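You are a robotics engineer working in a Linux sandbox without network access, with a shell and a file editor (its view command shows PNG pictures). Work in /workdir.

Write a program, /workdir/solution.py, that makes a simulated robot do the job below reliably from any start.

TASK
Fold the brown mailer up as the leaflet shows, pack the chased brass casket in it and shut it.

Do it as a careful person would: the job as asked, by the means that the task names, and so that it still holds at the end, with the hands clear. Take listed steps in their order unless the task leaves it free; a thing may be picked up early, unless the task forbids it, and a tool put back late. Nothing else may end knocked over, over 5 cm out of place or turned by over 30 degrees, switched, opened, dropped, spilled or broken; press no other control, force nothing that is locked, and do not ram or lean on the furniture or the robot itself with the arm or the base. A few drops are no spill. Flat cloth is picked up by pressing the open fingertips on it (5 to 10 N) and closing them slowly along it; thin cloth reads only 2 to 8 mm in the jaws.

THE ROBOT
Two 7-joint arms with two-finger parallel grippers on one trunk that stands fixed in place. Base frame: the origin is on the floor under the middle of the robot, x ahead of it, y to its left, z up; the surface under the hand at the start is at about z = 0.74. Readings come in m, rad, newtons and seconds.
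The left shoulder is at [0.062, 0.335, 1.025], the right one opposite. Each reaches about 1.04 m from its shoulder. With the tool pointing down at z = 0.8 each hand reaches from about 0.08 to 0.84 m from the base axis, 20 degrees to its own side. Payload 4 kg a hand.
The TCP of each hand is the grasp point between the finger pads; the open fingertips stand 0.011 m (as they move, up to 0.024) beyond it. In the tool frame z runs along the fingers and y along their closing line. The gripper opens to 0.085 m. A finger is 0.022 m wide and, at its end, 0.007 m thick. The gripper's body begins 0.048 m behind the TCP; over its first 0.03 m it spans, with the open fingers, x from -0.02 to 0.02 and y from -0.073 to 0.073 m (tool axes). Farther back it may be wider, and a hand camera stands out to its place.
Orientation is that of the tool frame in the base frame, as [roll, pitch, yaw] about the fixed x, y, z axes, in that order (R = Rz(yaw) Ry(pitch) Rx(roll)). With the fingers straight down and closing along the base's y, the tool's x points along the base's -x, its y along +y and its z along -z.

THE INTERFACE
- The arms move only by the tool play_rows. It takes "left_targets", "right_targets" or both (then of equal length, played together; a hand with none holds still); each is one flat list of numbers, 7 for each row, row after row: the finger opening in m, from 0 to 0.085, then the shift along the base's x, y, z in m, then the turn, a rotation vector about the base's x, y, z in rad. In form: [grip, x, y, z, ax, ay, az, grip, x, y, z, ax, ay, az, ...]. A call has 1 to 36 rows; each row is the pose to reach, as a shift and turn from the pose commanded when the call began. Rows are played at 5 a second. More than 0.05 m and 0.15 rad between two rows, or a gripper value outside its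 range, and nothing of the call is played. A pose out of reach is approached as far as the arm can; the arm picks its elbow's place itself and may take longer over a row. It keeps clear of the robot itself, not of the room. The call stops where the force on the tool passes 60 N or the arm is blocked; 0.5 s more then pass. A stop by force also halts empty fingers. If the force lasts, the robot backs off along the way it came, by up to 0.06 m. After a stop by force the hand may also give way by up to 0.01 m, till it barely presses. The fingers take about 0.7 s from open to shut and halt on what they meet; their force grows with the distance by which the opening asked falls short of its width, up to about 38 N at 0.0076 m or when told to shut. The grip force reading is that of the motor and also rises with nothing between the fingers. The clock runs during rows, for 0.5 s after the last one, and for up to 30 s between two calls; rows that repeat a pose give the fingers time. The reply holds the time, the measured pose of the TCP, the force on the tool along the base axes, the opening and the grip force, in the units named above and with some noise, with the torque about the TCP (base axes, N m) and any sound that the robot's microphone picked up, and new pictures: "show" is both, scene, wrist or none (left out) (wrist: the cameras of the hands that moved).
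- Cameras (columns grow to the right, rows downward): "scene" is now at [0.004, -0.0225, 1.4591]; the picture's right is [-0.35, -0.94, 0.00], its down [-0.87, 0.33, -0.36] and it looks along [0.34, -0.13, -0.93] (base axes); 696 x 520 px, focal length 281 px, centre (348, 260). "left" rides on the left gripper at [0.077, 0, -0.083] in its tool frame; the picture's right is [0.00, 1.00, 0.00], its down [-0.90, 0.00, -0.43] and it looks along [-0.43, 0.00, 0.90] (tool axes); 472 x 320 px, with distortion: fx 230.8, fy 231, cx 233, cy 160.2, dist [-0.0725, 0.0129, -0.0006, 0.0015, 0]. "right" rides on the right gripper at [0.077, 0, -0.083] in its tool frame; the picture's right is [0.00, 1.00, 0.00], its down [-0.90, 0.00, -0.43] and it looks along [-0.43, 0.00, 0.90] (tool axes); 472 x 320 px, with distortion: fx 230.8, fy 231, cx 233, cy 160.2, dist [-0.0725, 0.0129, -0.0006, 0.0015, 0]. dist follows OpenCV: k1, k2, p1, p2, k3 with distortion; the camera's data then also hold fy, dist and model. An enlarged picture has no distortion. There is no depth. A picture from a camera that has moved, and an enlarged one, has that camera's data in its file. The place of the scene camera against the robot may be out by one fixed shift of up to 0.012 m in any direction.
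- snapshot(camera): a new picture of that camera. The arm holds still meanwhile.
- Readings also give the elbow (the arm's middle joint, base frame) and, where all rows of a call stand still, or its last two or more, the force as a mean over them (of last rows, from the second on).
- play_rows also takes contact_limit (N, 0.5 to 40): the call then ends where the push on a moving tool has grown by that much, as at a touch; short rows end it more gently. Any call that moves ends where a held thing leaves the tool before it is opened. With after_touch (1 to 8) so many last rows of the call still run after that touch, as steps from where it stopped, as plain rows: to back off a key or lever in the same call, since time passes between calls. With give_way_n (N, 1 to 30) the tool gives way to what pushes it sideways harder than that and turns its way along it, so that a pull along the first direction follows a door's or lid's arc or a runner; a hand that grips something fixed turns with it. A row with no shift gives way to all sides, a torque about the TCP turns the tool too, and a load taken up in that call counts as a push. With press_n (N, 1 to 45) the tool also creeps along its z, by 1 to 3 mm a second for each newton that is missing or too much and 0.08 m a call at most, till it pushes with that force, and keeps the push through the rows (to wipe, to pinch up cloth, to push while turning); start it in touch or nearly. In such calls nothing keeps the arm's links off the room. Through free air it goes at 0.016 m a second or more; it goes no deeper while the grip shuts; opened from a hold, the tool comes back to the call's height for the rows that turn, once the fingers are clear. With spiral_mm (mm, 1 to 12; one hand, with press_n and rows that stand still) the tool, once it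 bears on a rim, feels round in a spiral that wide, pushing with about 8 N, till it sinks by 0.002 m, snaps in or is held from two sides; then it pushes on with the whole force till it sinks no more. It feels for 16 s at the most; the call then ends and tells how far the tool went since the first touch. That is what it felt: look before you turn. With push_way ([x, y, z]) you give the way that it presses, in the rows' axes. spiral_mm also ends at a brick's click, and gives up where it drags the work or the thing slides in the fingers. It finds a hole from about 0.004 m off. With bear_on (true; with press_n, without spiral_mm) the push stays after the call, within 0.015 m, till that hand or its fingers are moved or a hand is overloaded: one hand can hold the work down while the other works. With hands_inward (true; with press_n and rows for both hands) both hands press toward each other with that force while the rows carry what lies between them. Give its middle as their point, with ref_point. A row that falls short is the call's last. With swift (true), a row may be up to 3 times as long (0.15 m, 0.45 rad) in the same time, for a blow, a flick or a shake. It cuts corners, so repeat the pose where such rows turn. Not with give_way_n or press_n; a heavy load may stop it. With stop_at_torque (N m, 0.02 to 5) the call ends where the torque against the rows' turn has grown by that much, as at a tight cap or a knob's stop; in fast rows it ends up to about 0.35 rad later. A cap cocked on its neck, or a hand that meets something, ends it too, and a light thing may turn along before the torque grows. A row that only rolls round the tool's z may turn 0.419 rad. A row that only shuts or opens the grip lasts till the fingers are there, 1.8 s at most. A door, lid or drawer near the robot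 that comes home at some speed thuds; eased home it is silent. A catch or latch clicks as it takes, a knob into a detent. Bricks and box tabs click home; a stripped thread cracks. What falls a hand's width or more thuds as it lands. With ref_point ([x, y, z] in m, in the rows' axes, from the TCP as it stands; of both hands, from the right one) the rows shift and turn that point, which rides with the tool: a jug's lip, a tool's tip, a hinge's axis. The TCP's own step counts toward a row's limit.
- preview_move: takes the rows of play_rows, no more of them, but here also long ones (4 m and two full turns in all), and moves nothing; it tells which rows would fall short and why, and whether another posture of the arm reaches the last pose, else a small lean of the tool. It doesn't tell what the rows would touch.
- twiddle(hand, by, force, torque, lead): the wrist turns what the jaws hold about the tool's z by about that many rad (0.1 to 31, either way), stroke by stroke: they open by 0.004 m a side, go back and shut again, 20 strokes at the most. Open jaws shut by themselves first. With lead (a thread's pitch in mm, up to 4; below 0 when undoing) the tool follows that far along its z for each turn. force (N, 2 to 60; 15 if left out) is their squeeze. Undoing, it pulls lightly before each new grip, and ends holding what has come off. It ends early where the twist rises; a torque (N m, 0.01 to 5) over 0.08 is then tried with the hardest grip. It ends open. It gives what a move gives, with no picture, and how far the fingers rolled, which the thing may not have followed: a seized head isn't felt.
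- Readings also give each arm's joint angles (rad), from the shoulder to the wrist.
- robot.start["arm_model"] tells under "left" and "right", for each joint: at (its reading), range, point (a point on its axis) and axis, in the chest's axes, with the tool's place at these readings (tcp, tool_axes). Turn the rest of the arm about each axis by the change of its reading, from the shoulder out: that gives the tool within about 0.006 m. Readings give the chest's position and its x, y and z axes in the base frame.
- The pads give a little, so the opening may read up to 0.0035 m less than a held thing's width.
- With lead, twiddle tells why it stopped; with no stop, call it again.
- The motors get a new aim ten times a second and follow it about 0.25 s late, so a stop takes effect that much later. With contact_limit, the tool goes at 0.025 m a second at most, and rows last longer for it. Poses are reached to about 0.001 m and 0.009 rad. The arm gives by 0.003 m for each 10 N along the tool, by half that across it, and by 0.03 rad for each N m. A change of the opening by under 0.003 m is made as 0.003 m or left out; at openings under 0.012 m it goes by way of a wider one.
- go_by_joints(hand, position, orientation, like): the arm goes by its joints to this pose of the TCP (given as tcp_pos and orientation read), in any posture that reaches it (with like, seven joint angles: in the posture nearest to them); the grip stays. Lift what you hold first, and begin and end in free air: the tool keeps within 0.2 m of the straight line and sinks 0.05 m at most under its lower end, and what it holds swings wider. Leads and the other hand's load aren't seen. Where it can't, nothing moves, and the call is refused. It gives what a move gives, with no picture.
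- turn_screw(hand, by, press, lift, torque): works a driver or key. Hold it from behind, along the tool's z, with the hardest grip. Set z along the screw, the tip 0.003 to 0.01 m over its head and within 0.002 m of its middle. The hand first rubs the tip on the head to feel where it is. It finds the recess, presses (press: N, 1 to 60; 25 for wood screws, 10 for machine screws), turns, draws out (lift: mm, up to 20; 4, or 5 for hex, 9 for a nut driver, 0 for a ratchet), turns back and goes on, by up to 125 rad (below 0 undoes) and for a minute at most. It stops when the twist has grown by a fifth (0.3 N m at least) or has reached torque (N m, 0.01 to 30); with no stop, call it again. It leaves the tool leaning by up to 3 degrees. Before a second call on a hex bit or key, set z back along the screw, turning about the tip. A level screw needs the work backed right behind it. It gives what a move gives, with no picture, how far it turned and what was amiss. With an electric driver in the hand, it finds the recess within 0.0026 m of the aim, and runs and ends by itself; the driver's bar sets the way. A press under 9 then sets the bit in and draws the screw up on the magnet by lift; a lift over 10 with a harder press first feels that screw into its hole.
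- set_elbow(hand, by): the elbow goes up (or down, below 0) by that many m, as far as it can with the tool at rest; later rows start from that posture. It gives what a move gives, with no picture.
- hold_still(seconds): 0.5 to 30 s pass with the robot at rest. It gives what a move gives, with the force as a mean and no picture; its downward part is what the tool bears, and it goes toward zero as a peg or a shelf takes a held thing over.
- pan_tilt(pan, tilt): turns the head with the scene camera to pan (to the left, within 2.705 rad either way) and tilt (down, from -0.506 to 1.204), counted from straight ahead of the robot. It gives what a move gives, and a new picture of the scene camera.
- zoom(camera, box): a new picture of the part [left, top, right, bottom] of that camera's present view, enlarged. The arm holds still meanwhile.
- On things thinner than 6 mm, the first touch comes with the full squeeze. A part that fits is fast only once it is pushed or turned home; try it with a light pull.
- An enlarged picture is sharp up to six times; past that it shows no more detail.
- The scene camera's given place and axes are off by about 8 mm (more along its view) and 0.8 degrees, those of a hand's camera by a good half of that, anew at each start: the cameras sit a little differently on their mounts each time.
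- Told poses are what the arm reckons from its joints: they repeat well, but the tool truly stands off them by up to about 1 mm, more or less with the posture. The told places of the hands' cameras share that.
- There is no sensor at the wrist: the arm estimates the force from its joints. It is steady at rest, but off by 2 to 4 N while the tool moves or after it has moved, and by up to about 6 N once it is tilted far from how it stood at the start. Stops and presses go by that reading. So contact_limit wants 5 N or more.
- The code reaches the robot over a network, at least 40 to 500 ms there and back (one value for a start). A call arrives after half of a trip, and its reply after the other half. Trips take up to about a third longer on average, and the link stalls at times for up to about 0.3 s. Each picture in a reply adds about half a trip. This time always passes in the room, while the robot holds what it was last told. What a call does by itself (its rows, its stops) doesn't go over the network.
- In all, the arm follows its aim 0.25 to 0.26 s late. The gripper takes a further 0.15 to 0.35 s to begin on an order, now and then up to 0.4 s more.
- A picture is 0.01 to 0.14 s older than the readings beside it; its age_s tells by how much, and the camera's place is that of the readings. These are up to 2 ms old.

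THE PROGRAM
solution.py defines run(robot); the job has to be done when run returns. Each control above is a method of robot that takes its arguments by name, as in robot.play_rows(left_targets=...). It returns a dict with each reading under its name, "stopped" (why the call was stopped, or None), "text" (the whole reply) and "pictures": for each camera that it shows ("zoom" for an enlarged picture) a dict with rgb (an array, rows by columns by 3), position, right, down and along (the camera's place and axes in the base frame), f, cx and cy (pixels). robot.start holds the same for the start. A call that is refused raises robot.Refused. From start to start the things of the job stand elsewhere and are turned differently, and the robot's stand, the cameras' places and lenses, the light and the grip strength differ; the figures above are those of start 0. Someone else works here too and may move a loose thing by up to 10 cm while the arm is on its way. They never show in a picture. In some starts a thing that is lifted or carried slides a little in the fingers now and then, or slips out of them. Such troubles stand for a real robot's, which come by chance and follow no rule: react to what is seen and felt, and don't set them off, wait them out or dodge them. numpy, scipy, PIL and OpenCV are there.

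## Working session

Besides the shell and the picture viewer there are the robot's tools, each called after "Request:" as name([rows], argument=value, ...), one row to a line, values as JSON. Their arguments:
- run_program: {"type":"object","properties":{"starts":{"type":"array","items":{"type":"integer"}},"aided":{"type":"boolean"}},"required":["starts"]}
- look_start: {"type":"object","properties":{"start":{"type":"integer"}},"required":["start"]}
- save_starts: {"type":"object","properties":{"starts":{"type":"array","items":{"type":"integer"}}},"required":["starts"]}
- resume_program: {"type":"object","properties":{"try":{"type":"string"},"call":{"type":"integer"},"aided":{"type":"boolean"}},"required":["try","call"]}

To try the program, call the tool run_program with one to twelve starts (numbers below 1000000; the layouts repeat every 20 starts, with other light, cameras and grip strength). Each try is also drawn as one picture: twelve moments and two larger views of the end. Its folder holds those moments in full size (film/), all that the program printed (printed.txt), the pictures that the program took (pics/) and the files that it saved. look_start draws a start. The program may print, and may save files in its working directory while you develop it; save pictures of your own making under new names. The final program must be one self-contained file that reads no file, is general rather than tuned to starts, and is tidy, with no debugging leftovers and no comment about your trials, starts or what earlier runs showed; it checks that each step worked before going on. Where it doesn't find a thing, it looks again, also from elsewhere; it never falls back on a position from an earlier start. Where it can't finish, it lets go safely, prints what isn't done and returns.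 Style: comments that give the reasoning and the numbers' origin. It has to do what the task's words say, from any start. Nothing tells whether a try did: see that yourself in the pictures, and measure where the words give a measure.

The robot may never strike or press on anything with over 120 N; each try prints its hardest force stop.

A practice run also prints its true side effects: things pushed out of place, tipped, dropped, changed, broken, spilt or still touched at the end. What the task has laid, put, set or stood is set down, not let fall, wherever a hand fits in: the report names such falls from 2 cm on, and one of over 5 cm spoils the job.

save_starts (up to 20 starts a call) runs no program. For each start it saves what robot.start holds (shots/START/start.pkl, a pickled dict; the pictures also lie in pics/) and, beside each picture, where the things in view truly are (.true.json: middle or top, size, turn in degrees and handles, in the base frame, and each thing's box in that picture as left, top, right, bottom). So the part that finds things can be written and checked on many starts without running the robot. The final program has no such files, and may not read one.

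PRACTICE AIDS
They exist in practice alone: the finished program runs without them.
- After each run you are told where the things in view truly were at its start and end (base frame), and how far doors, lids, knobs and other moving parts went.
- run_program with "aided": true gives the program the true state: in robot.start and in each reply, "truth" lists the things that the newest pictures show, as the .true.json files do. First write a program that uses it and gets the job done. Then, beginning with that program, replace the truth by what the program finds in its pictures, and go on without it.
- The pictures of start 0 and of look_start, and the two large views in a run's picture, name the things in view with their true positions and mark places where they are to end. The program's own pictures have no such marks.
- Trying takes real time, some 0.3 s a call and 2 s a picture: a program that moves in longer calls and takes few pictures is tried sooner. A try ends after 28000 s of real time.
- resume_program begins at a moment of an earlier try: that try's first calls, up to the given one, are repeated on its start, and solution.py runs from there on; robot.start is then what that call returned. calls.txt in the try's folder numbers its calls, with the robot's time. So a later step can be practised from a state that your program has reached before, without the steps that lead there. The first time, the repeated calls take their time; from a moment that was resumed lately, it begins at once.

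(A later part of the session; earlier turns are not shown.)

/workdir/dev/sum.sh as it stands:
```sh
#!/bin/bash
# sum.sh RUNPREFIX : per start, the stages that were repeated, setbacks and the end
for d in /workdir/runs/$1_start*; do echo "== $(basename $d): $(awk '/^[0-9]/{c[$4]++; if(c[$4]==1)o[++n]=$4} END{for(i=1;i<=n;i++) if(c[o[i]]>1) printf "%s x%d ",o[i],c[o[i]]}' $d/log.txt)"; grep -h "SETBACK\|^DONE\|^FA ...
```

Request:
run_program(starts=[27,29,31,33,35,36,38,39], aided=true)

```text
start 27: the program ran to its end; ended at 787 s after 326 calls; force stops 0; side effects: none; picture: runs/057_start27/film.png
truly, at the start (base frame, m): brown mailer middle [0.389, -0.129, 0.741], turned -99.0 degrees; chased brass casket middle [0.429, 0.223, 0.756], turned 130.0 degrees; brown mailer inside top [0.393, -0.13, 0.743], turned -99.0 degrees; brown mailer left inner wall middle [0.417, 0.054, 0.741], turned to 0.0 degrees (shut 90.0, open 0.0); brown mailer right back ear middle [0.452, -0.254, 0.741], turned to 0.0 degrees (shut 90.0, open 0.0); brown mailer left wall top middle [0.412, 0.023, 0.741], turned to 0.0 degrees (shut 90.0, open 0.0); brown mailer right lid wing middle [0.535, -0.256, 0.741], turned to 0.0 degrees (shut 90.0, open 0.0); brown mailer back wall middle [0.471, -0.142, 0.741], turned to -0.0 degrees (shut 90.0, open 0.0); brown mailer lid middle [0.55, -0.154, 0.741], turned to -0.0 degrees (shut 90.0, open 0.0); brown mailer left back ear middle [0.486, -0.03, 0.741], turned to 0.0 degrees (shut 90.0, open 0.0); brown mailer right outer wall middle [0.37, -0.25, 0.741], turned to -0.0 degrees (shut 90.0, open 0.0); brown mailer left outer wall middle [0.408, -0.009, 0.741], turned to -0.0 degrees (shut 90.0, open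 0.0); brown mailer right wall top middle [0.365, -0.281, 0.741], turned to 0.0 degrees (shut 90.0, open 0.0); brown mailer right inner wall middle [0.36, -0.312, 0.741], turned to 0.0 degrees (shut 90.0, open 0.0); brown mailer tuck flap middle [0.627, -0.166, 0.741], turned to -0.0 degrees (shut 90.0, open 0.0); brown mailer left lid wing middle [0.567, -0.053, 0.741], turned to 0.0 degrees (shut 90.0, open 0.0)
truly, at the end (base frame, m): brown mailer middle [0.47, -0.136, 0.741], turned -84.0 degrees; chased brass casket middle [0.465, -0.137, 0.759], turned 96.0 degrees; brown mailer inside top [0.474, -0.136, 0.743], turned -84.0 degrees; brown mailer right wall top middle [0.48, -0.226, 0.798], turned to 92.8 degrees (shut 90.0, open 0.0); brown mailer left wall top middle [0.461, -0.046, 0.798], turned to 93.2 degrees (shut 90.0, open 0.0); brown mailer right outer wall middle [0.48, -0.229, 0.77], turned to 89.5 degrees (shut 90.0, open 0.0); brown mailer left outer wall middle [0.46, -0.043, 0.77], turned to 89.5 degrees (shut 90.0, open 0.0); brown mailer right inner wall middle [0.479, -0.222, 0.77], turned to 86.5 degrees (shut 90.0, open 0.0); brown mailer left inner wall middle [0.461, -0.05, 0.77], turned to 86.1 degrees (shut 90.0, open 0.0); brown mailer right lid wing middle [0.479, -0.213, 0.776], turned to 101.8 degrees (shut 90.0, open 0.0); brown mailer left back ear middle [0.49, -0.043, 0.768], turned to 89.5 degrees (shut 90.0, open 0.0); brown mailer left front ear middle [0.43, -0.05, 0.769], turned to 89.5 degrees (shut 90.0, open 0.0); brown mailer left lid wing middle [0.463, -0.059, 0.776], turned to 101.7 degrees (shut 90.0, open 0.0); brown mailer lid middle [0.471, -0.136, 0.796], turned to 91.5 degrees (shut 90.0, open 0.0); brown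 mailer front wall middle [0.416, -0.142, 0.77], turned to 89.4 degrees (shut 90.0, open 0.0); brown mailer tuck flap middle [0.419, -0.142, 0.769], turned to 88.0 degrees (shut 90.0, open 0.0)
truly, parts that move: brown mailer left inner wall turns from 90 (shut) to 0 (open) degrees: 0 at the start, -1.5 to 106.5 on the way, 86.1 at the end; brown mailer right back ear turns from 90 (shut) to 0 (open) degrees: 0 at the start, -20.5 to 144.6 on the way, 89.5 at the end; brown mailer left wall top turns from 90 (shut) to 0 (open) degrees: 0 at the start, 0 to 99.4 on the way, 93.2 at the end; brown mailer right lid wing turns from 90 (shut) to 0 (open) degrees: 0 at the start, -2.1 to 172 on the way, 101.8 at the end; brown mailer back wall turns from 90 (shut) to 0 (open) degrees: -0 at the start, -1.4 to 143.7 on the way, 91 at the end; brown mailer lid turns from 90 (shut) to 0 (open) degrees: -0 at the start, -66 to 91.5 on the way, 91.5 at the end; brown mailer left back ear turns from 90 (shut) to 0 (open) degrees: 0 at the start, -20.5 to 138.6 on the way, 89.5 at the end; brown mailer right outer wall turns from 90 (shut) to 0 (open) degrees: -0 at the start, -0 to 90.4 on the way, 89.5 at the end

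start 29: the program ran to its end; ended at 985 s after 391 calls; force stops 0; side effects: none; picture: runs/057_start29/film.png
truly, at the start (base frame, m): brown mailer middle [0.422, -0.143, 0.741], turned -120.0 degrees; chased brass casket middle [0.473, 0.155, 0.756], turned 142.0 degrees; brown mailer inside top [0.425, -0.145, 0.743], turned -120.0 degrees; brown mailer right lid wing middle [0.513, -0.314, 0.741], turned to 0.0 degrees (shut 90.0, open 0.0); brown mailer left inner wall middle [0.514, 0.018, 0.741], turned to 0.0 degrees (shut 90.0, open 0.0); brown mailer right back ear middle [0.436, -0.282, 0.741], turned to 0.0 degrees (shut 90.0, open 0.0); brown mailer left wall top middle [0.499, -0.01, 0.741], turned to 0.0 degrees (shut 90.0, open 0.0); brown mailer lid middle [0.564, -0.224, 0.741], turned to -0.0 degrees (shut 90.0, open 0.0); brown mailer tuck flap middle [0.63, -0.263, 0.741], turned to -0.0 degrees (shut 90.0, open 0.0); brown mailer left outer wall middle [0.483, -0.037, 0.741], turned to -0.0 degrees (shut 90.0, open 0.0); brown mailer back wall middle [0.494, -0.184, 0.741], turned to -0.0 degrees (shut 90.0, open 0.0); brown mailer left front ear middle [0.408, -0.004, 0.741], turned to -0.0 degrees (shut 90.0, open 0.0); brown mailer right outer wall middle [0.361, -0.249, 0.741], turned to -0.0 degrees (shut 90.0, open 0.0); brown mailer right wall top middle [0.345, -0.276, 0.741], turned to 0.0 degrees (shut 90.0, open 0.0); brown mailer right inner wall middle [0.33, -0.303, 0.741], turned to 0.0 degrees (shut 90.0, open 0.0); brown mailer left back ear middle [0.549, -0.085, 0.741], turned to 0.0 degrees (shut 90.0, open 0.0)
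truly, at the end (base frame, m): brown mailer middle [0.469, -0.17, 0.741], turned -86.0 degrees; chased brass casket middle [0.462, -0.17, 0.759], turned 94.0 degrees; brown mailer inside top [0.473, -0.17, 0.743], turned -86.0 degrees; brown mailer left lid wing middle [0.471, -0.092, 0.833], turned to 102.0 degrees (shut 90.0, open 0.0); brown mailer right lid wing middle [0.483, -0.247, 0.833], turned to 102.0 degrees (shut 90.0, open 0.0); brown mailer left wall top middle [0.462, -0.08, 0.798], turned to 93.3 degrees (shut 90.0, open 0.0); brown mailer right wall top middle [0.476, -0.26, 0.798], turned to 93.0 degrees (shut 90.0, open 0.0); brown mailer left outer wall middle [0.461, -0.077, 0.77], turned to 89.5 degrees (shut 90.0, open 0.0); brown mailer right outer wall middle [0.476, -0.263, 0.77], turned to 89.5 degrees (shut 90.0, open 0.0); brown mailer left inner wall middle [0.462, -0.084, 0.77], turned to 86.0 degrees (shut 90.0, open 0.0); brown mailer left front ear middle [0.431, -0.083, 0.769], turned to 89.5 degrees (shut 90.0, open 0.0); brown mailer left back ear middle [0.492, -0.078, 0.768], turned to 89.5 degrees (shut 90.0, open 0.0); brown mailer right inner wall middle [0.475, -0.256, 0.77], turned to 86.3 degrees (shut 90.0, open 0.0); brown mailer tuck flap middle [0.443, -0.172, 0.89], turned to 53.9 degrees (shut 90.0, open 0.0); brown mailer lid middle [0.495, -0.168, 0.843], turned to 30.3 degrees (shut 90.0, open 0.0); brown mailer front wall middle [0.415, -0.174, 0.77], turned to 89.5 degrees (shut 90.0, open 0.0)
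truly, parts that move: brown mailer right lid wing turns from 90 (shut) to 0 (open) degrees: 0 at the start, -1.7 to 172 on the way, 102 at the end; brown mailer left inner wall turns from 90 (shut) to 0 (open) degrees: 0 at the start, -1.5 to 107.7 on the way, 86 at the end; brown mailer right back ear turns from 90 (shut) to 0 (open) degrees: 0 at the start, -17.4 to 141.7 on the way, 89.5 at the end; brown mailer left wall top turns from 90 (shut) to 0 (open) degrees: 0 at the start, 0 to 99.5 on the way, 93.3 at the end; brown mailer lid turns from 90 (shut) to 0 (open) degrees: -0 at the start, -62.2 to 57.1 on the way, 30.3 at the end; brown mailer tuck flap turns from 90 (shut) to 0 (open) degrees: -0 at the start, -0 to 94.2 on the way, 53.9 at the end; brown mailer left outer wall turns from 90 (shut) to 0 (open) degrees: -0 at the start, -0 to 90.5 on the way, 89.5 at the end; brown mailer back wall turns from 90 (shut) to 0 (open) degrees: -0 at the start, -0.9 to 142.5 on the way, 90.8 at the end

start 31: the program ran to its end; ended at 833 s after 327 calls; force stops 0; side effects: none; picture: runs/057_start31/film.png
truly, at the start (base frame, m): brown mailer middle [0.425, -0.164, 0.741], turned -101.0 degrees; chased brass casket middle [0.442, 0.222, 0.756], turned 110.0 degrees; brown mailer inside top [0.429, -0.165, 0.743], turned -101.0 degrees; brown mailer right outer wall middle [0.402, -0.284, 0.741], turned to -0.0 degrees (shut 90.0, open 0.0); brown mailer front wall middle [0.344, -0.149, 0.741], turned to 0.0 degrees (shut 90.0, open 0.0); brown mailer back wall middle [0.506, -0.179, 0.741], turned to -0.0 degrees (shut 90.0, open 0.0); brown mailer right front ear middle [0.324, -0.26, 0.741], turned to -0.0 degrees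 (shut 90.0, open 0.0); brown mailer left inner wall middle [0.459, 0.018, 0.741], turned to 0.0 degrees (shut 90.0, open 0.0); brown mailer right back ear middle [0.484, -0.291, 0.741], turned to 0.0 degrees (shut 90.0, open 0.0); brown mailer right wall top middle [0.396, -0.315, 0.741], turned to 0.0 degrees (shut 90.0, open 0.0); brown mailer left wall top middle [0.454, -0.013, 0.741], turned to 0.0 degrees (shut 90.0, open 0.0); brown mailer right inner wall middle [0.39, -0.346, 0.741], turned to 0.0 degrees (shut 90.0, open 0.0); brown mailer left outer wall middle [0.448, -0.044, 0.741], turned to -0.0 degrees (shut 90.0, open 0.0); brown mailer left front ear middle [0.366, -0.037, 0.741], turned to -0.0 degrees (shut 90.0, open 0.0); brown mailer lid middle [0.586, -0.194, 0.741], turned to -0.0 degrees (shut 90.0, open 0.0); brown mailer left back ear middle [0.526, -0.067, 0.741], turned to 0.0 degrees (shut 90.0, open 0.0)
truly, at the end (base frame, m): brown mailer middle [0.469, -0.132, 0.741], turned -88.0 degrees; chased brass casket middle [0.463, -0.133, 0.759], turned 92.0 degrees; brown mailer inside top [0.473, -0.132, 0.743], turned -88.0 degrees; brown mailer left wall top middle [0.465, -0.042, 0.798], turned to 93.4 degrees (shut 90.0, open 0.0); brown mailer right wall top middle [0.473, -0.222, 0.798], turned to 92.8 degrees (shut 90.0, open 0.0); brown mailer left outer wall middle [0.465, -0.039, 0.77], turned to 89.5 degrees (shut 90.0, open 0.0); brown mailer right outer wall middle [0.473, -0.226, 0.77], turned to 89.5 degrees (shut 90.0, open 0.0); brown mailer right front ear middle [0.442, -0.224, 0.769], turned to 89.5 degrees (shut 90.0, open 0.0); brown mailer left front ear middle [0.435, -0.044, 0.769], turned to 89.5 degrees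 (shut 90.0, open 0.0); brown mailer left inner wall middle [0.465, -0.046, 0.77], turned to 85.9 degrees (shut 90.0, open 0.0); brown mailer right inner wall middle [0.472, -0.219, 0.77], turned to 86.5 degrees (shut 90.0, open 0.0); brown mailer left lid wing middle [0.467, -0.055, 0.776], turned to 101.9 degrees (shut 90.0, open 0.0); brown mailer right lid wing middle [0.473, -0.21, 0.776], turned to 101.9 degrees (shut 90.0, open 0.0); brown mailer left back ear middle [0.495, -0.041, 0.768], turned to 89.5 degrees (shut 90.0, open 0.0); brown mailer right back ear middle [0.502, -0.221, 0.768], turned to 89.5 degrees (shut 90.0, open 0.0); brown mailer lid middle [0.469, -0.132, 0.796], turned to 91.5 degrees (shut 90.0, open 0.0)
truly, parts that move: brown mailer right outer wall turns from 90 (shut) to 0 (open) degrees: -0 at the start, -0 to 90.4 on the way, 89.5 at the end; brown mailer front wall turns from 90 (shut) to 0 (open) degrees: 0 at the start, 0 to 146 on the way, 89.4 at the end; brown mailer back wall turns from 90 (shut) to 0 (open) degrees: -0 at the start, -1.5 to 142.1 on the way, 91 at the end; brown mailer right front ear turns from 90 (shut) to 0 (open) degrees: -0 at the start, -26.4 to 145.9 on the way, 89.5 at the end; brown mailer left inner wall turns from 90 (shut) to 0 (open) degrees: 0 at the start, -0.9 to 108.1 on the way, 85.9 at the end; brown mailer right back ear turns from 90 (shut) to 0 (open) degrees: 0 at the start, -15.9 to 144.6 on the way, 89.5 at the end; brown mailer right wall top turns from 90 (shut) to 0 (open) degrees: 0 at the start, 0 to 98.7 on the way, 92.8 at the end; brown mailer left wall top turns from 90 (shut) to 0 (open) degrees: 0 at the start, 0 to 99.4 on the way, 93.4 at the end

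start 33: the program ran to its end; ended at 968 s after 389 calls; force stops 0; side effects: none; picture: runs/057_start33/film.png
truly, at the start (base frame, m): brown mailer middle [0.444, -0.134, 0.741], turned -101.0 degrees; chased brass casket middle [0.419, 0.208, 0.756], turned 87.0 degrees; brown mailer inside top [0.448, -0.135, 0.743], turned -101.0 degrees; brown mailer left inner wall middle [0.48, 0.048, 0.741], turned to 0.0 degrees (shut 90.0, open 0.0); brown mailer left wall top middle [0.474, 0.017, 0.741], turned to 0.0 degrees (shut 90.0, open 0.0); brown mailer left outer wall middle [0.468, -0.014, 0.741], turned to -0.0 degrees (shut 90.0, open 0.0); brown mailer left front ear middle [0.386, -0.007, 0.741], turned to -0.0 degrees (shut 90.0, open 0.0); brown mailer left back ear middle [0.545, -0.038, 0.741], turned to 0.0 degrees (shut 90.0, open 0.0); brown mailer right outer wall middle [0.42, -0.253, 0.741], turned to -0.0 degrees (shut 90.0, open 0.0); brown mailer front wall middle [0.363, -0.118, 0.741], turned to 0.0 degrees (shut 90.0, open 0.0); brown mailer right front ear middle [0.342, -0.229, 0.741], turned to -0.0 degrees (shut 90.0, open 0.0); brown mailer right wall top middle [0.414, -0.285, 0.741], turned to 0.0 degrees (shut 90.0, open 0.0); brown mailer back wall middle [0.525, -0.15, 0.741], turned to -0.0 degrees (shut 90.0, open 0.0); brown mailer right back ear middle [0.501, -0.261, 0.741], turned to 0.0 degrees (shut 90.0, open 0.0); brown mailer right inner wall middle [0.407, -0.315, 0.741], turned to 0.0 degrees (shut 90.0, open 0.0); brown mailer left lid wing middle [0.625, -0.065, 0.741], turned to 0.0 degrees (shut 90.0, open 0.0)
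truly, at the end (base frame, m): brown mailer middle [0.47, -0.138, 0.741], turned -88.0 degrees; chased brass casket middle [0.463, -0.139, 0.759], turned 92.0 degrees; brown mailer inside top [0.474, -0.138, 0.743], turned -88.0 degrees; brown mailer left wall top middle [0.467, -0.048, 0.798], turned to 93.0 degrees (shut 90.0, open 0.0); brown mailer right wall top middle [0.473, -0.228, 0.798], turned to 93.1 degrees (shut 90.0, open 0.0); brown mailer left outer wall middle [0.467, -0.045, 0.77], turned to 89.5 degrees (shut 90.0, open 0.0); brown mailer right outer wall middle [0.474, -0.232, 0.77], turned to 89.5 degrees (shut 90.0, open 0.0); brown mailer right front ear middle [0.443, -0.229, 0.769], turned to 89.5 degrees (shut 90.0, open 0.0); brown mailer left front ear middle [0.436, -0.049, 0.769], turned to 89.5 degrees (shut 90.0, open 0.0); brown mailer left inner wall middle [0.467, -0.052, 0.77], turned to 86.3 degrees (shut 90.0, open 0.0); brown mailer right inner wall middle [0.473, -0.224, 0.77], turned to 86.2 degrees (shut 90.0, open 0.0); brown mailer left lid wing middle [0.468, -0.06, 0.776], turned to 102.0 degrees (shut 90.0, open 0.0); brown mailer right lid wing middle [0.474, -0.216, 0.776], turned to 102.0 degrees (shut 90.0, open 0.0); brown mailer left back ear middle [0.496, -0.047, 0.768], turned to 89.5 degrees (shut 90.0, open 0.0); brown mailer right back ear middle [0.503, -0.227, 0.768], turned to 89.5 degrees (shut 90.0, open 0.0); brown mailer lid middle [0.471, -0.138, 0.796], turned to 91.5 degrees (shut 90.0, open 0.0)
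truly, parts that move: brown mailer left inner wall turns from 90 (shut) to 0 (open) degrees: 0 at the start, -0.2 to 109.5 on the way, 86.3 at the end; brown mailer left wall top turns from 90 (shut) to 0 (open) degrees: 0 at the start, 0 to 99.5 on the way, 93 at the end; brown mailer left outer wall turns from 90 (shut) to 0 (open) degrees: -0 at the start, -0 to 90.5 on the way, 89.5 at the end; brown mailer left front ear turns from 90 (shut) to 0 (open) degrees: -0 at the start, -24.8 to 146 on the way, 89.5 at the end; brown mailer left back ear turns from 90 (shut) to 0 (open) degrees: 0 at the start, -16.6 to 141.5 on the way, 89.5 at the end; brown mailer right outer wall turns from 90 (shut) to 0 (open) degrees: -0 at the start, -0 to 90.4 on the way, 89.5 at the end; brown mailer front wall turns from 90 (shut) to 0 (open) degrees: 0 at the start, 0 to 145.2 on the way, 89.4 at the end; brown mailer right front ear turns from 90 (shut) to 0 (open) degrees: -0 at the start, -24.8 to 146.2 on the way, 89.5 at the end

start 35: the program ran to its end; ended at 750 s after 332 calls; force stops 0; side effects: none; picture: runs/057_start35/film.png
truly, at the start (base frame, m): brown mailer middle [0.328, -0.224, 0.741], turned -61.0 degrees; chased brass casket middle [0.402, 0.182, 0.756], turned 173.0 degrees; brown mailer inside top [0.332, -0.222, 0.743], turned -61.0 degrees; brown mailer left lid wing middle [0.422, -0.054, 0.741], turned to 0.0 degrees (shut 90.0, open 0.0); brown mailer left back ear middle [0.344, -0.085, 0.741], turned to 0.0 degrees (shut 90.0, open 0.0); brown mailer left inner wall middle [0.238, -0.062, 0.741], turned to 0.0 degrees (shut 90.0, open 0.0); brown mailer left wall top middle [0.253, -0.089, 0.741], turned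 to 0.0 degrees (shut 90.0, open 0.0); brown mailer right inner wall middle [0.418, -0.385, 0.741], turned to 0.0 degrees (shut 90.0, open 0.0); brown mailer left outer wall middle [0.269, -0.117, 0.741], turned to -0.0 degrees (shut 90.0, open 0.0); brown mailer lid middle [0.471, -0.144, 0.741], turned to -0.0 degrees (shut 90.0, open 0.0); brown mailer right wall top middle [0.403, -0.358, 0.741], turned to 0.0 degrees (shut 90.0, open 0.0); brown mailer tuck flap middle [0.539, -0.107, 0.741], turned to -0.0 degrees (shut 90.0, open 0.0); brown mailer back wall middle [0.4, -0.183, 0.741], turned to -0.0 degrees (shut 90.0, open 0.0); brown mailer right outer wall middle [0.387, -0.33, 0.741], turned to -0.0 degrees (shut 90.0, open 0.0); brown mailer left front ear middle [0.202, -0.164, 0.741], turned to -0.0 degrees (shut 90.0, open 0.0); brown mailer right back ear middle [0.454, -0.283, 0.741], turned to 0.0 degrees (shut 90.0, open 0.0)
truly, at the end (base frame, m): brown mailer middle [0.467, -0.13, 0.741], turned -86.0 degrees; chased brass casket middle [0.46, -0.129, 0.759], turned 94.0 degrees; brown mailer inside top [0.471, -0.129, 0.743], turned -86.0 degrees; brown mailer left wall top middle [0.46, -0.04, 0.798], turned to 93.3 degrees (shut 90.0, open 0.0); brown mailer left outer wall middle [0.46, -0.036, 0.77], turned to 89.5 degrees (shut 90.0, open 0.0); brown mailer right wall top middle [0.473, -0.22, 0.798], turned to 92.9 degrees (shut 90.0, open 0.0); brown mailer left front ear middle [0.43, -0.042, 0.769], turned to 89.5 degrees (shut 90.0, open 0.0); brown mailer left inner wall middle [0.461, -0.043, 0.77], turned to 86.0 degrees (shut 90.0, open 0.0); brown mailer left lid wing middle [0.462, -0.052, 0.776], turned to 101.6 degrees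 (shut 90.0, open 0.0); brown mailer left back ear middle [0.49, -0.038, 0.768], turned to 89.5 degrees (shut 90.0, open 0.0); brown mailer right front ear middle [0.442, -0.222, 0.769], turned to 89.5 degrees (shut 90.0, open 0.0); brown mailer right outer wall middle [0.473, -0.223, 0.77], turned to 89.5 degrees (shut 90.0, open 0.0); brown mailer right inner wall middle [0.473, -0.216, 0.77], turned to 86.4 degrees (shut 90.0, open 0.0); brown mailer right lid wing middle [0.473, -0.207, 0.776], turned to 101.6 degrees (shut 90.0, open 0.0); brown mailer right back ear middle [0.503, -0.217, 0.768], turned to 89.5 degrees (shut 90.0, open 0.0); brown mailer lid middle [0.467, -0.13, 0.796], turned to 91.5 degrees (shut 90.0, open 0.0)
truly, parts that move: brown mailer left lid wing turns from 90 (shut) to 0 (open) degrees: 0 at the start, -1.4 to 172 on the way, 101.6 at the end; brown mailer left back ear turns from 90 (shut) to 0 (open) degrees: 0 at the start, -17.7 to 141.4 on the way, 89.5 at the end; brown mailer left inner wall turns from 90 (shut) to 0 (open) degrees: 0 at the start, -1.5 to 107 on the way, 86 at the end; brown mailer left wall top turns from 90 (shut) to 0 (open) degrees: 0 at the start, 0 to 99.4 on the way, 93.3 at the end; brown mailer right inner wall turns from 90 (shut) to 0 (open) degrees: 0 at the start, -1.5 to 106.9 on the way, 86.4 at the end; brown mailer left outer wall turns from 90 (shut) to 0 (open) degrees: -0 at the start, -0 to 90.5 on the way, 89.5 at the end; brown mailer lid turns from 90 (shut) to 0 (open) degrees: -0 at the start, -64.3 to 91.5 on the way, 91.5 at the end; brown mailer right wall top turns from 90 (shut) to 0 (open) degrees: 0 at the start, 0 to 97.7 on the way, 92.9 at the end

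start 36: the program ran to its end; ended at 188 s after 84 calls; force stops 0; side effects: none; picture: runs/057_start36/film.png
truly, at the start (base frame, m): brown mailer middle [0.392, -0.098, 0.741], turned -89.0 degrees; chased brass casket middle [0.482, 0.241, 0.756], turned 25.0 degrees; brown mailer inside top [0.396, -0.098, 0.743], turned -89.0 degrees; brown mailer right lid wing middle [0.558, -0.199, 0.741], turned to 0.0 degrees (shut 90.0, open 0.0); brown mailer right back ear middle [0.475, -0.211, 0.741], turned to 0.0 degrees (shut 90.0, open 0.0); brown mailer right inner wall middle [0.395, -0.283, 0.741], turned to 0.0 degrees (shut 90.0, open 0.0); brown mailer right wall top middle [0.394, -0.252, 0.741], turned to 0.0 degrees (shut 90.0, open 0.0); brown mailer right outer wall middle [0.394, -0.22, 0.741], turned to -0.0 degrees (shut 90.0, open 0.0); brown mailer lid middle [0.556, -0.096, 0.741], turned to -0.0 degrees (shut 90.0, open 0.0); brown mailer tuck flap middle [0.633, -0.095, 0.741], turned to -0.0 degrees (shut 90.0, open 0.0); brown mailer back wall middle [0.475, -0.097, 0.741], turned to -0.0 degrees (shut 90.0, open 0.0); brown mailer left inner wall middle [0.39, 0.087, 0.741], turned to 0.0 degrees (shut 90.0, open 0.0); brown mailer left wall top middle [0.391, 0.056, 0.741], turned to 0.0 degrees (shut 90.0, open 0.0); brown mailer left back ear middle [0.472, 0.017, 0.741], turned to 0.0 degrees (shut 90.0, open 0.0); brown mailer right front ear middle [0.313, -0.212, 0.741], turned to -0.0 degrees (shut 90.0, open 0.0); brown mailer left outer wall middle [0.391, 0.024, 0.741], turned to -0.0 degrees (shut 90.0, open 0.0)
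truly, at the end (base frame, m): brown mailer middle [0.367, -0.135, 0.742], turned -90.0 degrees; chased brass casket middle [0.482, 0.241, 0.756], turned 25.0 degrees; brown mailer inside top [0.371, -0.135, 0.744], turned -90.0 degrees; brown mailer right inner wall middle [0.368, -0.32, 0.743], turned to -0.0 degrees (shut 90.0, open 0.0); brown mailer left inner wall middle [0.366, 0.05, 0.743], turned to -0.0 degrees (shut 90.0, open 0.0); brown mailer right wall top middle [0.367, -0.289, 0.743], turned to 0.1 degrees (shut 90.0, open 0.0); brown mailer left wall top middle [0.366, 0.019, 0.743], turned to 0.0 degrees (shut 90.0, open 0.0); brown mailer right outer wall middle [0.367, -0.257, 0.742], turned to 0.8 degrees (shut 90.0, open 0.0); brown mailer left outer wall middle [0.366, -0.013, 0.742], turned to 0.8 degrees (shut 90.0, open 0.0); brown mailer right front ear middle [0.286, -0.249, 0.745], turned to 1.1 degrees (shut 90.0, open 0.0); brown mailer left front ear middle [0.286, -0.022, 0.745], turned to 1.4 degrees (shut 90.0, open 0.0); brown mailer right back ear middle [0.448, -0.248, 0.742], turned to -0.0 degrees (shut 90.0, open 0.0); brown mailer left back ear middle [0.448, -0.021, 0.742], turned to -0.0 degrees (shut 90.0, open 0.0); brown mailer left lid wing middle [0.53, -0.031, 0.748], turned to -0.0 degrees (shut 90.0, open 0.0); brown mailer right lid wing middle [0.531, -0.237, 0.748], turned to -0.0 degrees (shut 90.0, open 0.0); brown mailer front wall middle [0.285, -0.135, 0.745], turned to 7.2 degrees (shut 90.0, open 0.0)
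truly, parts that move: brown mailer right lid wing turns from 90 (shut) to 0 (open) degrees: 0 at the start, 0 to 0 on the way, -0 at the end; brown mailer right back ear turns from 90 (shut) to 0 (open) degrees: 0 at the start, 0 to 0 on the way, -0 at the end; brown mailer right inner wall turns from 90 (shut) to 0 (open) degrees: 0 at the start, 0 to 0 on the way, -0 at the end; brown mailer right wall top turns from 90 (shut) to 0 (open) degrees: 0 at the start, 0 to 0.1 on the way, 0.1 at the end; brown mailer right outer wall turns from 90 (shut) to 0 (open) degrees: -0 at the start, -0 to 0.9 on the way, 0.8 at the end; brown mailer lid turns from 90 (shut) to 0 (open) degrees: -0 at the start, -0 to 23.8 on the way, 7.7 at the end; brown mailer tuck flap turns from 90 (shut) to 0 (open) degrees: -0 at the start, -0 to 6.4 on the way, 1.3 at the end; brown mailer back wall turns from 90 (shut) to 0 (open) degrees: -0 at the start, -3.1 to 13.9 on the way, -1.6 at the end

start 38: the program ran to its end; ended at 808 s after 331 calls; force stops 0; side effects: none; picture: runs/057_start38/film.png
truly, at the start (base frame, m): brown mailer middle [0.434, -0.125, 0.741], turned -94.0 degrees; chased brass casket middle [0.466, 0.178, 0.756], turned 32.0 degrees; brown mailer inside top [0.438, -0.126, 0.743], turned -94.0 degrees; brown mailer left inner wall middle [0.447, 0.059, 0.741], turned to 0.0 degrees (shut 90.0, open 0.0); brown mailer right inner wall middle [0.421, -0.31, 0.741], turned to 0.0 degrees (shut 90.0, open 0.0); brown mailer right wall top middle [0.424, -0.279, 0.741], turned to 0.0 degrees (shut 90.0, open 0.0); brown mailer left wall top middle [0.445, 0.028, 0.741], turned to 0.0 degrees (shut 90.0, open 0.0); brown mailer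 right back ear middle [0.507, -0.244, 0.741], turned to 0.0 degrees (shut 90.0, open 0.0); brown mailer right outer wall middle [0.426, -0.247, 0.741], turned to -0.0 degrees (shut 90.0, open 0.0); brown mailer left outer wall middle [0.443, -0.004, 0.741], turned to -0.0 degrees (shut 90.0, open 0.0); brown mailer right lid wing middle [0.591, -0.239, 0.741], turned to 0.0 degrees (shut 90.0, open 0.0); brown mailer left front ear middle [0.361, -0.007, 0.741], turned to -0.0 degrees (shut 90.0, open 0.0); brown mailer left back ear middle [0.523, -0.018, 0.741], turned to 0.0 degrees (shut 90.0, open 0.0); brown mailer right front ear middle [0.345, -0.233, 0.741], turned to -0.0 degrees (shut 90.0, open 0.0); brown mailer back wall middle [0.517, -0.131, 0.741], turned to -0.0 degrees (shut 90.0, open 0.0); brown mailer lid middle [0.597, -0.137, 0.741], turned to -0.0 degrees (shut 90.0, open 0.0)
truly, at the end (base frame, m): brown mailer middle [0.476, -0.145, 0.741], turned -85.0 degrees; chased brass casket middle [0.47, -0.145, 0.759], turned 95.0 degrees; brown mailer inside top [0.48, -0.145, 0.743], turned -85.0 degrees; brown mailer right wall top middle [0.484, -0.235, 0.798], turned to 93.2 degrees (shut 90.0, open 0.0); brown mailer left wall top middle [0.468, -0.055, 0.798], turned to 93.3 degrees (shut 90.0, open 0.0); brown mailer right front ear middle [0.453, -0.237, 0.769], turned to 89.5 degrees (shut 90.0, open 0.0); brown mailer right outer wall middle [0.484, -0.238, 0.77], turned to 89.5 degrees (shut 90.0, open 0.0); brown mailer left outer wall middle [0.468, -0.052, 0.77], turned to 89.5 degrees (shut 90.0, open 0.0); brown mailer right inner wall middle [0.484, -0.231, 0.77], turned to 86.0 degrees (shut 90.0, open 0.0); brown mailer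 right lid wing middle [0.484, -0.222, 0.776], turned to 101.8 degrees (shut 90.0, open 0.0); brown mailer left inner wall middle [0.468, -0.059, 0.77], turned to 86.0 degrees (shut 90.0, open 0.0); brown mailer left front ear middle [0.438, -0.058, 0.769], turned to 89.5 degrees (shut 90.0, open 0.0); brown mailer left back ear middle [0.498, -0.052, 0.768], turned to 89.5 degrees (shut 90.0, open 0.0); brown mailer left lid wing middle [0.47, -0.067, 0.776], turned to 101.8 degrees (shut 90.0, open 0.0); brown mailer right back ear middle [0.514, -0.232, 0.768], turned to 89.5 degrees (shut 90.0, open 0.0); brown mailer lid middle [0.477, -0.145, 0.796], turned to 91.5 degrees (shut 90.0, open 0.0)
truly, parts that move: brown mailer left inner wall turns from 90 (shut) to 0 (open) degrees: 0 at the start, -0.9 to 107.2 on the way, 86 at the end; brown mailer right inner wall turns from 90 (shut) to 0 (open) degrees: 0 at the start, -1.5 to 108.2 on the way, 86 at the end; brown mailer right wall top turns from 90 (shut) to 0 (open) degrees: 0 at the start, 0 to 98.4 on the way, 93.2 at the end; brown mailer left wall top turns from 90 (shut) to 0 (open) degrees: 0 at the start, 0 to 99.4 on the way, 93.3 at the end; brown mailer right back ear turns from 90 (shut) to 0 (open) degrees: 0 at the start, -19.1 to 141.9 on the way, 89.5 at the end; brown mailer right outer wall turns from 90 (shut) to 0 (open) degrees: -0 at the start, -0 to 90.3 on the way, 89.5 at the end; brown mailer left outer wall turns from 90 (shut) to 0 (open) degrees: -0 at the start, -0 to 90.5 on the way, 89.5 at the end; brown mailer right lid wing turns from 90 (shut) to 0 (open) degrees: 0 at the start, -1.5 to 172 on the way, 101.8 at the end

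start 39: the program ran to its end; ended at 57 s after 40 calls; force stops 0; side effects: none; picture: runs/057_start39/film.png
truly, at the start (base frame, m): brown mailer middle [0.446, -0.093, 0.741], turned -78.0 degrees; chased brass casket middle [0.527, 0.199, 0.756], turned -119.0 degrees; brown mailer inside top [0.45, -0.092, 0.743], turned -78.0 degrees; brown mailer left inner wall middle [0.408, 0.088, 0.741], turned to 0.0 degrees (shut 90.0, open 0.0); brown mailer right outer wall middle [0.471, -0.212, 0.741], turned to -0.0 degrees (shut 90.0, open 0.0); brown mailer right front ear middle [0.39, -0.221, 0.741], turned to -0.0 degrees (shut 90.0, open 0.0); brown mailer left wall top middle [0.414, 0.058, 0.741], turned to 0.0 degrees (shut 90.0, open 0.0); brown mailer right wall top middle [0.478, -0.243, 0.741], turned to 0.0 degrees (shut 90.0, open 0.0); brown mailer front wall middle [0.366, -0.11, 0.741], turned to 0.0 degrees (shut 90.0, open 0.0); brown mailer left outer wall middle [0.421, 0.027, 0.741], turned to -0.0 degrees (shut 90.0, open 0.0); brown mailer right inner wall middle [0.484, -0.274, 0.741], turned to 0.0 degrees (shut 90.0, open 0.0); brown mailer left back ear middle [0.502, 0.035, 0.741], turned to 0.0 degrees (shut 90.0, open 0.0); brown mailer right back ear middle [0.549, -0.187, 0.741], turned to 0.0 degrees (shut 90.0, open 0.0); brown mailer back wall middle [0.527, -0.076, 0.741], turned to -0.0 degrees (shut 90.0, open 0.0); brown mailer left front ear middle [0.343, 0.002, 0.741], turned to -0.0 degrees (shut 90.0, open 0.0); brown mailer left lid wing middle [0.586, 0.041, 0.741], turned to 0.0 degrees (shut 90.0, open 0.0)
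truly, at the end (base frame, m): brown mailer middle [0.446, -0.093, 0.741], turned -78.0 degrees; chased brass casket middle [0.527, 0.199, 0.756], turned -119.0 degrees; brown mailer inside top [0.45, -0.092, 0.743], turned -78.0 degrees; brown mailer left inner wall middle [0.408, 0.088, 0.741], turned to 0.0 degrees (shut 90.0, open 0.0); brown mailer left wall top middle [0.414, 0.058, 0.741], turned to 0.0 degrees (shut 90.0, open 0.0); brown mailer right inner wall middle [0.484, -0.274, 0.741], turned to 0.0 degrees (shut 90.0, open 0.0); brown mailer left outer wall middle [0.421, 0.027, 0.741], turned to -0.0 degrees (shut 90.0, open 0.0); brown mailer left back ear middle [0.502, 0.035, 0.741], turned to 0.0 degrees (shut 90.0, open 0.0); brown mailer right wall top middle [0.478, -0.243, 0.741], turned to 0.0 degrees (shut 90.0, open 0.0); brown mailer right front ear middle [0.39, -0.221, 0.741], turned to -0.0 degrees (shut 90.0, open 0.0); brown mailer right outer wall middle [0.471, -0.212, 0.741], turned to -0.0 degrees (shut 90.0, open 0.0); brown mailer left front ear middle [0.343, 0.002, 0.741], turned to -0.0 degrees (shut 90.0, open 0.0); brown mailer left lid wing middle [0.586, 0.041, 0.741], turned to 0.0 degrees (shut 90.0, open 0.0); brown mailer right back ear middle [0.549, -0.187, 0.741], turned to 0.0 degrees (shut 90.0, open 0.0); brown mailer back wall middle [0.527, -0.076, 0.741], turned to -0.0 degrees (shut 90.0, open 0.0); brown mailer lid middle [0.606, -0.059, 0.741], turned to -0.0 degrees (shut 90.0, open 0.0)
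truly, parts that move: brown mailer left inner wall turns from 90 (shut) to 0 (open) degrees: 0 at the start, 0 to 0 on the way, 0 at the end; brown mailer right outer wall turns from 90 (shut) to 0 (open) degrees: -0 at the start, -0 to -0 on the way, -0 at the end; brown mailer right front ear turns from 90 (shut) to 0 (open) degrees: -0 at the start, -0 to -0 on the way, -0 at the end; brown mailer left wall top turns from 90 (shut) to 0 (open) degrees: 0 at the start, 0 to 0 on the way, 0 at the end; brown mailer right wall top turns from 90 (shut) to 0 (open) degrees: 0 at the start, 0 to 0 on the way, 0 at the end; brown mailer front wall turns from 90 (shut) to 0 (open) degrees: 0 at the start, 0 to 0 on the way, 0 at the end; brown mailer left outer wall turns from 90 (shut) to 0 (open) degrees: -0 at the start, -0 to -0 on the way, -0 at the end; brown mailer right inner wall turns from 90 (shut) to 0 (open) degrees: 0 at the start, 0 to 0 on the way, 0 at the end
```

```bash
cd /workdir && dev/sum.sh 057 | head -80
```

```text
== 057_start27: survey x2 lock_side+1 x3 lock_side-1 x2 shut x2 
DONE 785.6
== 057_start29: survey x2 slide x3 lock_side+1 x3 lock_side-1 x2 pack x2 shut x3 
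 SETBACK pack c315 stopped in row 12 (left hand): the held thing left the tool; the commanded pose is now the measured one [1427, 1299, 1276, 1258, 196, 183]
 SETBACK shut c357 a pose is out of reach [1427, 1367, 1345, 196, 183]
 SETBACK shut c369 a pose is out of reach [1427, 1367, 1345, 196, 183]
 SETBACK shut c381 a pose is out of reach [1427, 1367, 1345, 196, 183]
FAILED shut 391 ^^^^^^^^^^^^^^^^^^^^^^^^^^^^^^^^^^^^^^^^^^^^^^^^^^^^^
<run_path>.Setback: a pose is out of reach
== 057_start31: survey x2 lock_side+1 x3 lock_side-1 x2 shut x2 
DONE 830.8
== 057_start33: survey x2 slide x2 lock_side+1 x3 lock_side-1 x2 pack x3 shut x2 
 SETBACK pack c304 stopped in row 8 (left hand): the held thing left the tool; the commanded pose is now the measured one [1427, 1299, 1276, 1258, 196, 183]
 SETBACK pack c328 stopped in row 1 (left hand): the held thing left the tool; the commanded pose is now the measured one [1427, 1299, 1276, 1258, 196, 183]
DONE 965.8
== 057_start35: survey x2 slide x2 lock_side+1 x3 lock_side-1 x2 shut x2 
FAILED shut 332 ^^^
<run_path>.Setback: stopped in row 9 (left hand): the arm was blocked (upper arm on something outside); the commanded pose is now the measured one
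== 057_start36: survey x2 break_front x3 
FAILED break_front 84 ~~~~~~~~~~~~~~~^^^^^^
<run_path>.Setback: it does not stay as it should
== 057_start38: survey x2 lock_side+1 x3 lock_side-1 x2 shut x2 
DONE 806.1
== 057_start39: 
 SETBACK survey c14 the cameras do not agree on where the blank lies [1427, 1501, 758]
 SETBACK survey c34 the cameras do not agree on where the blank lies [1427, 1501, 758]
FAILED survey 40 t()
<run_path>.Setback: the cameras do not agree on where the blank lies
```

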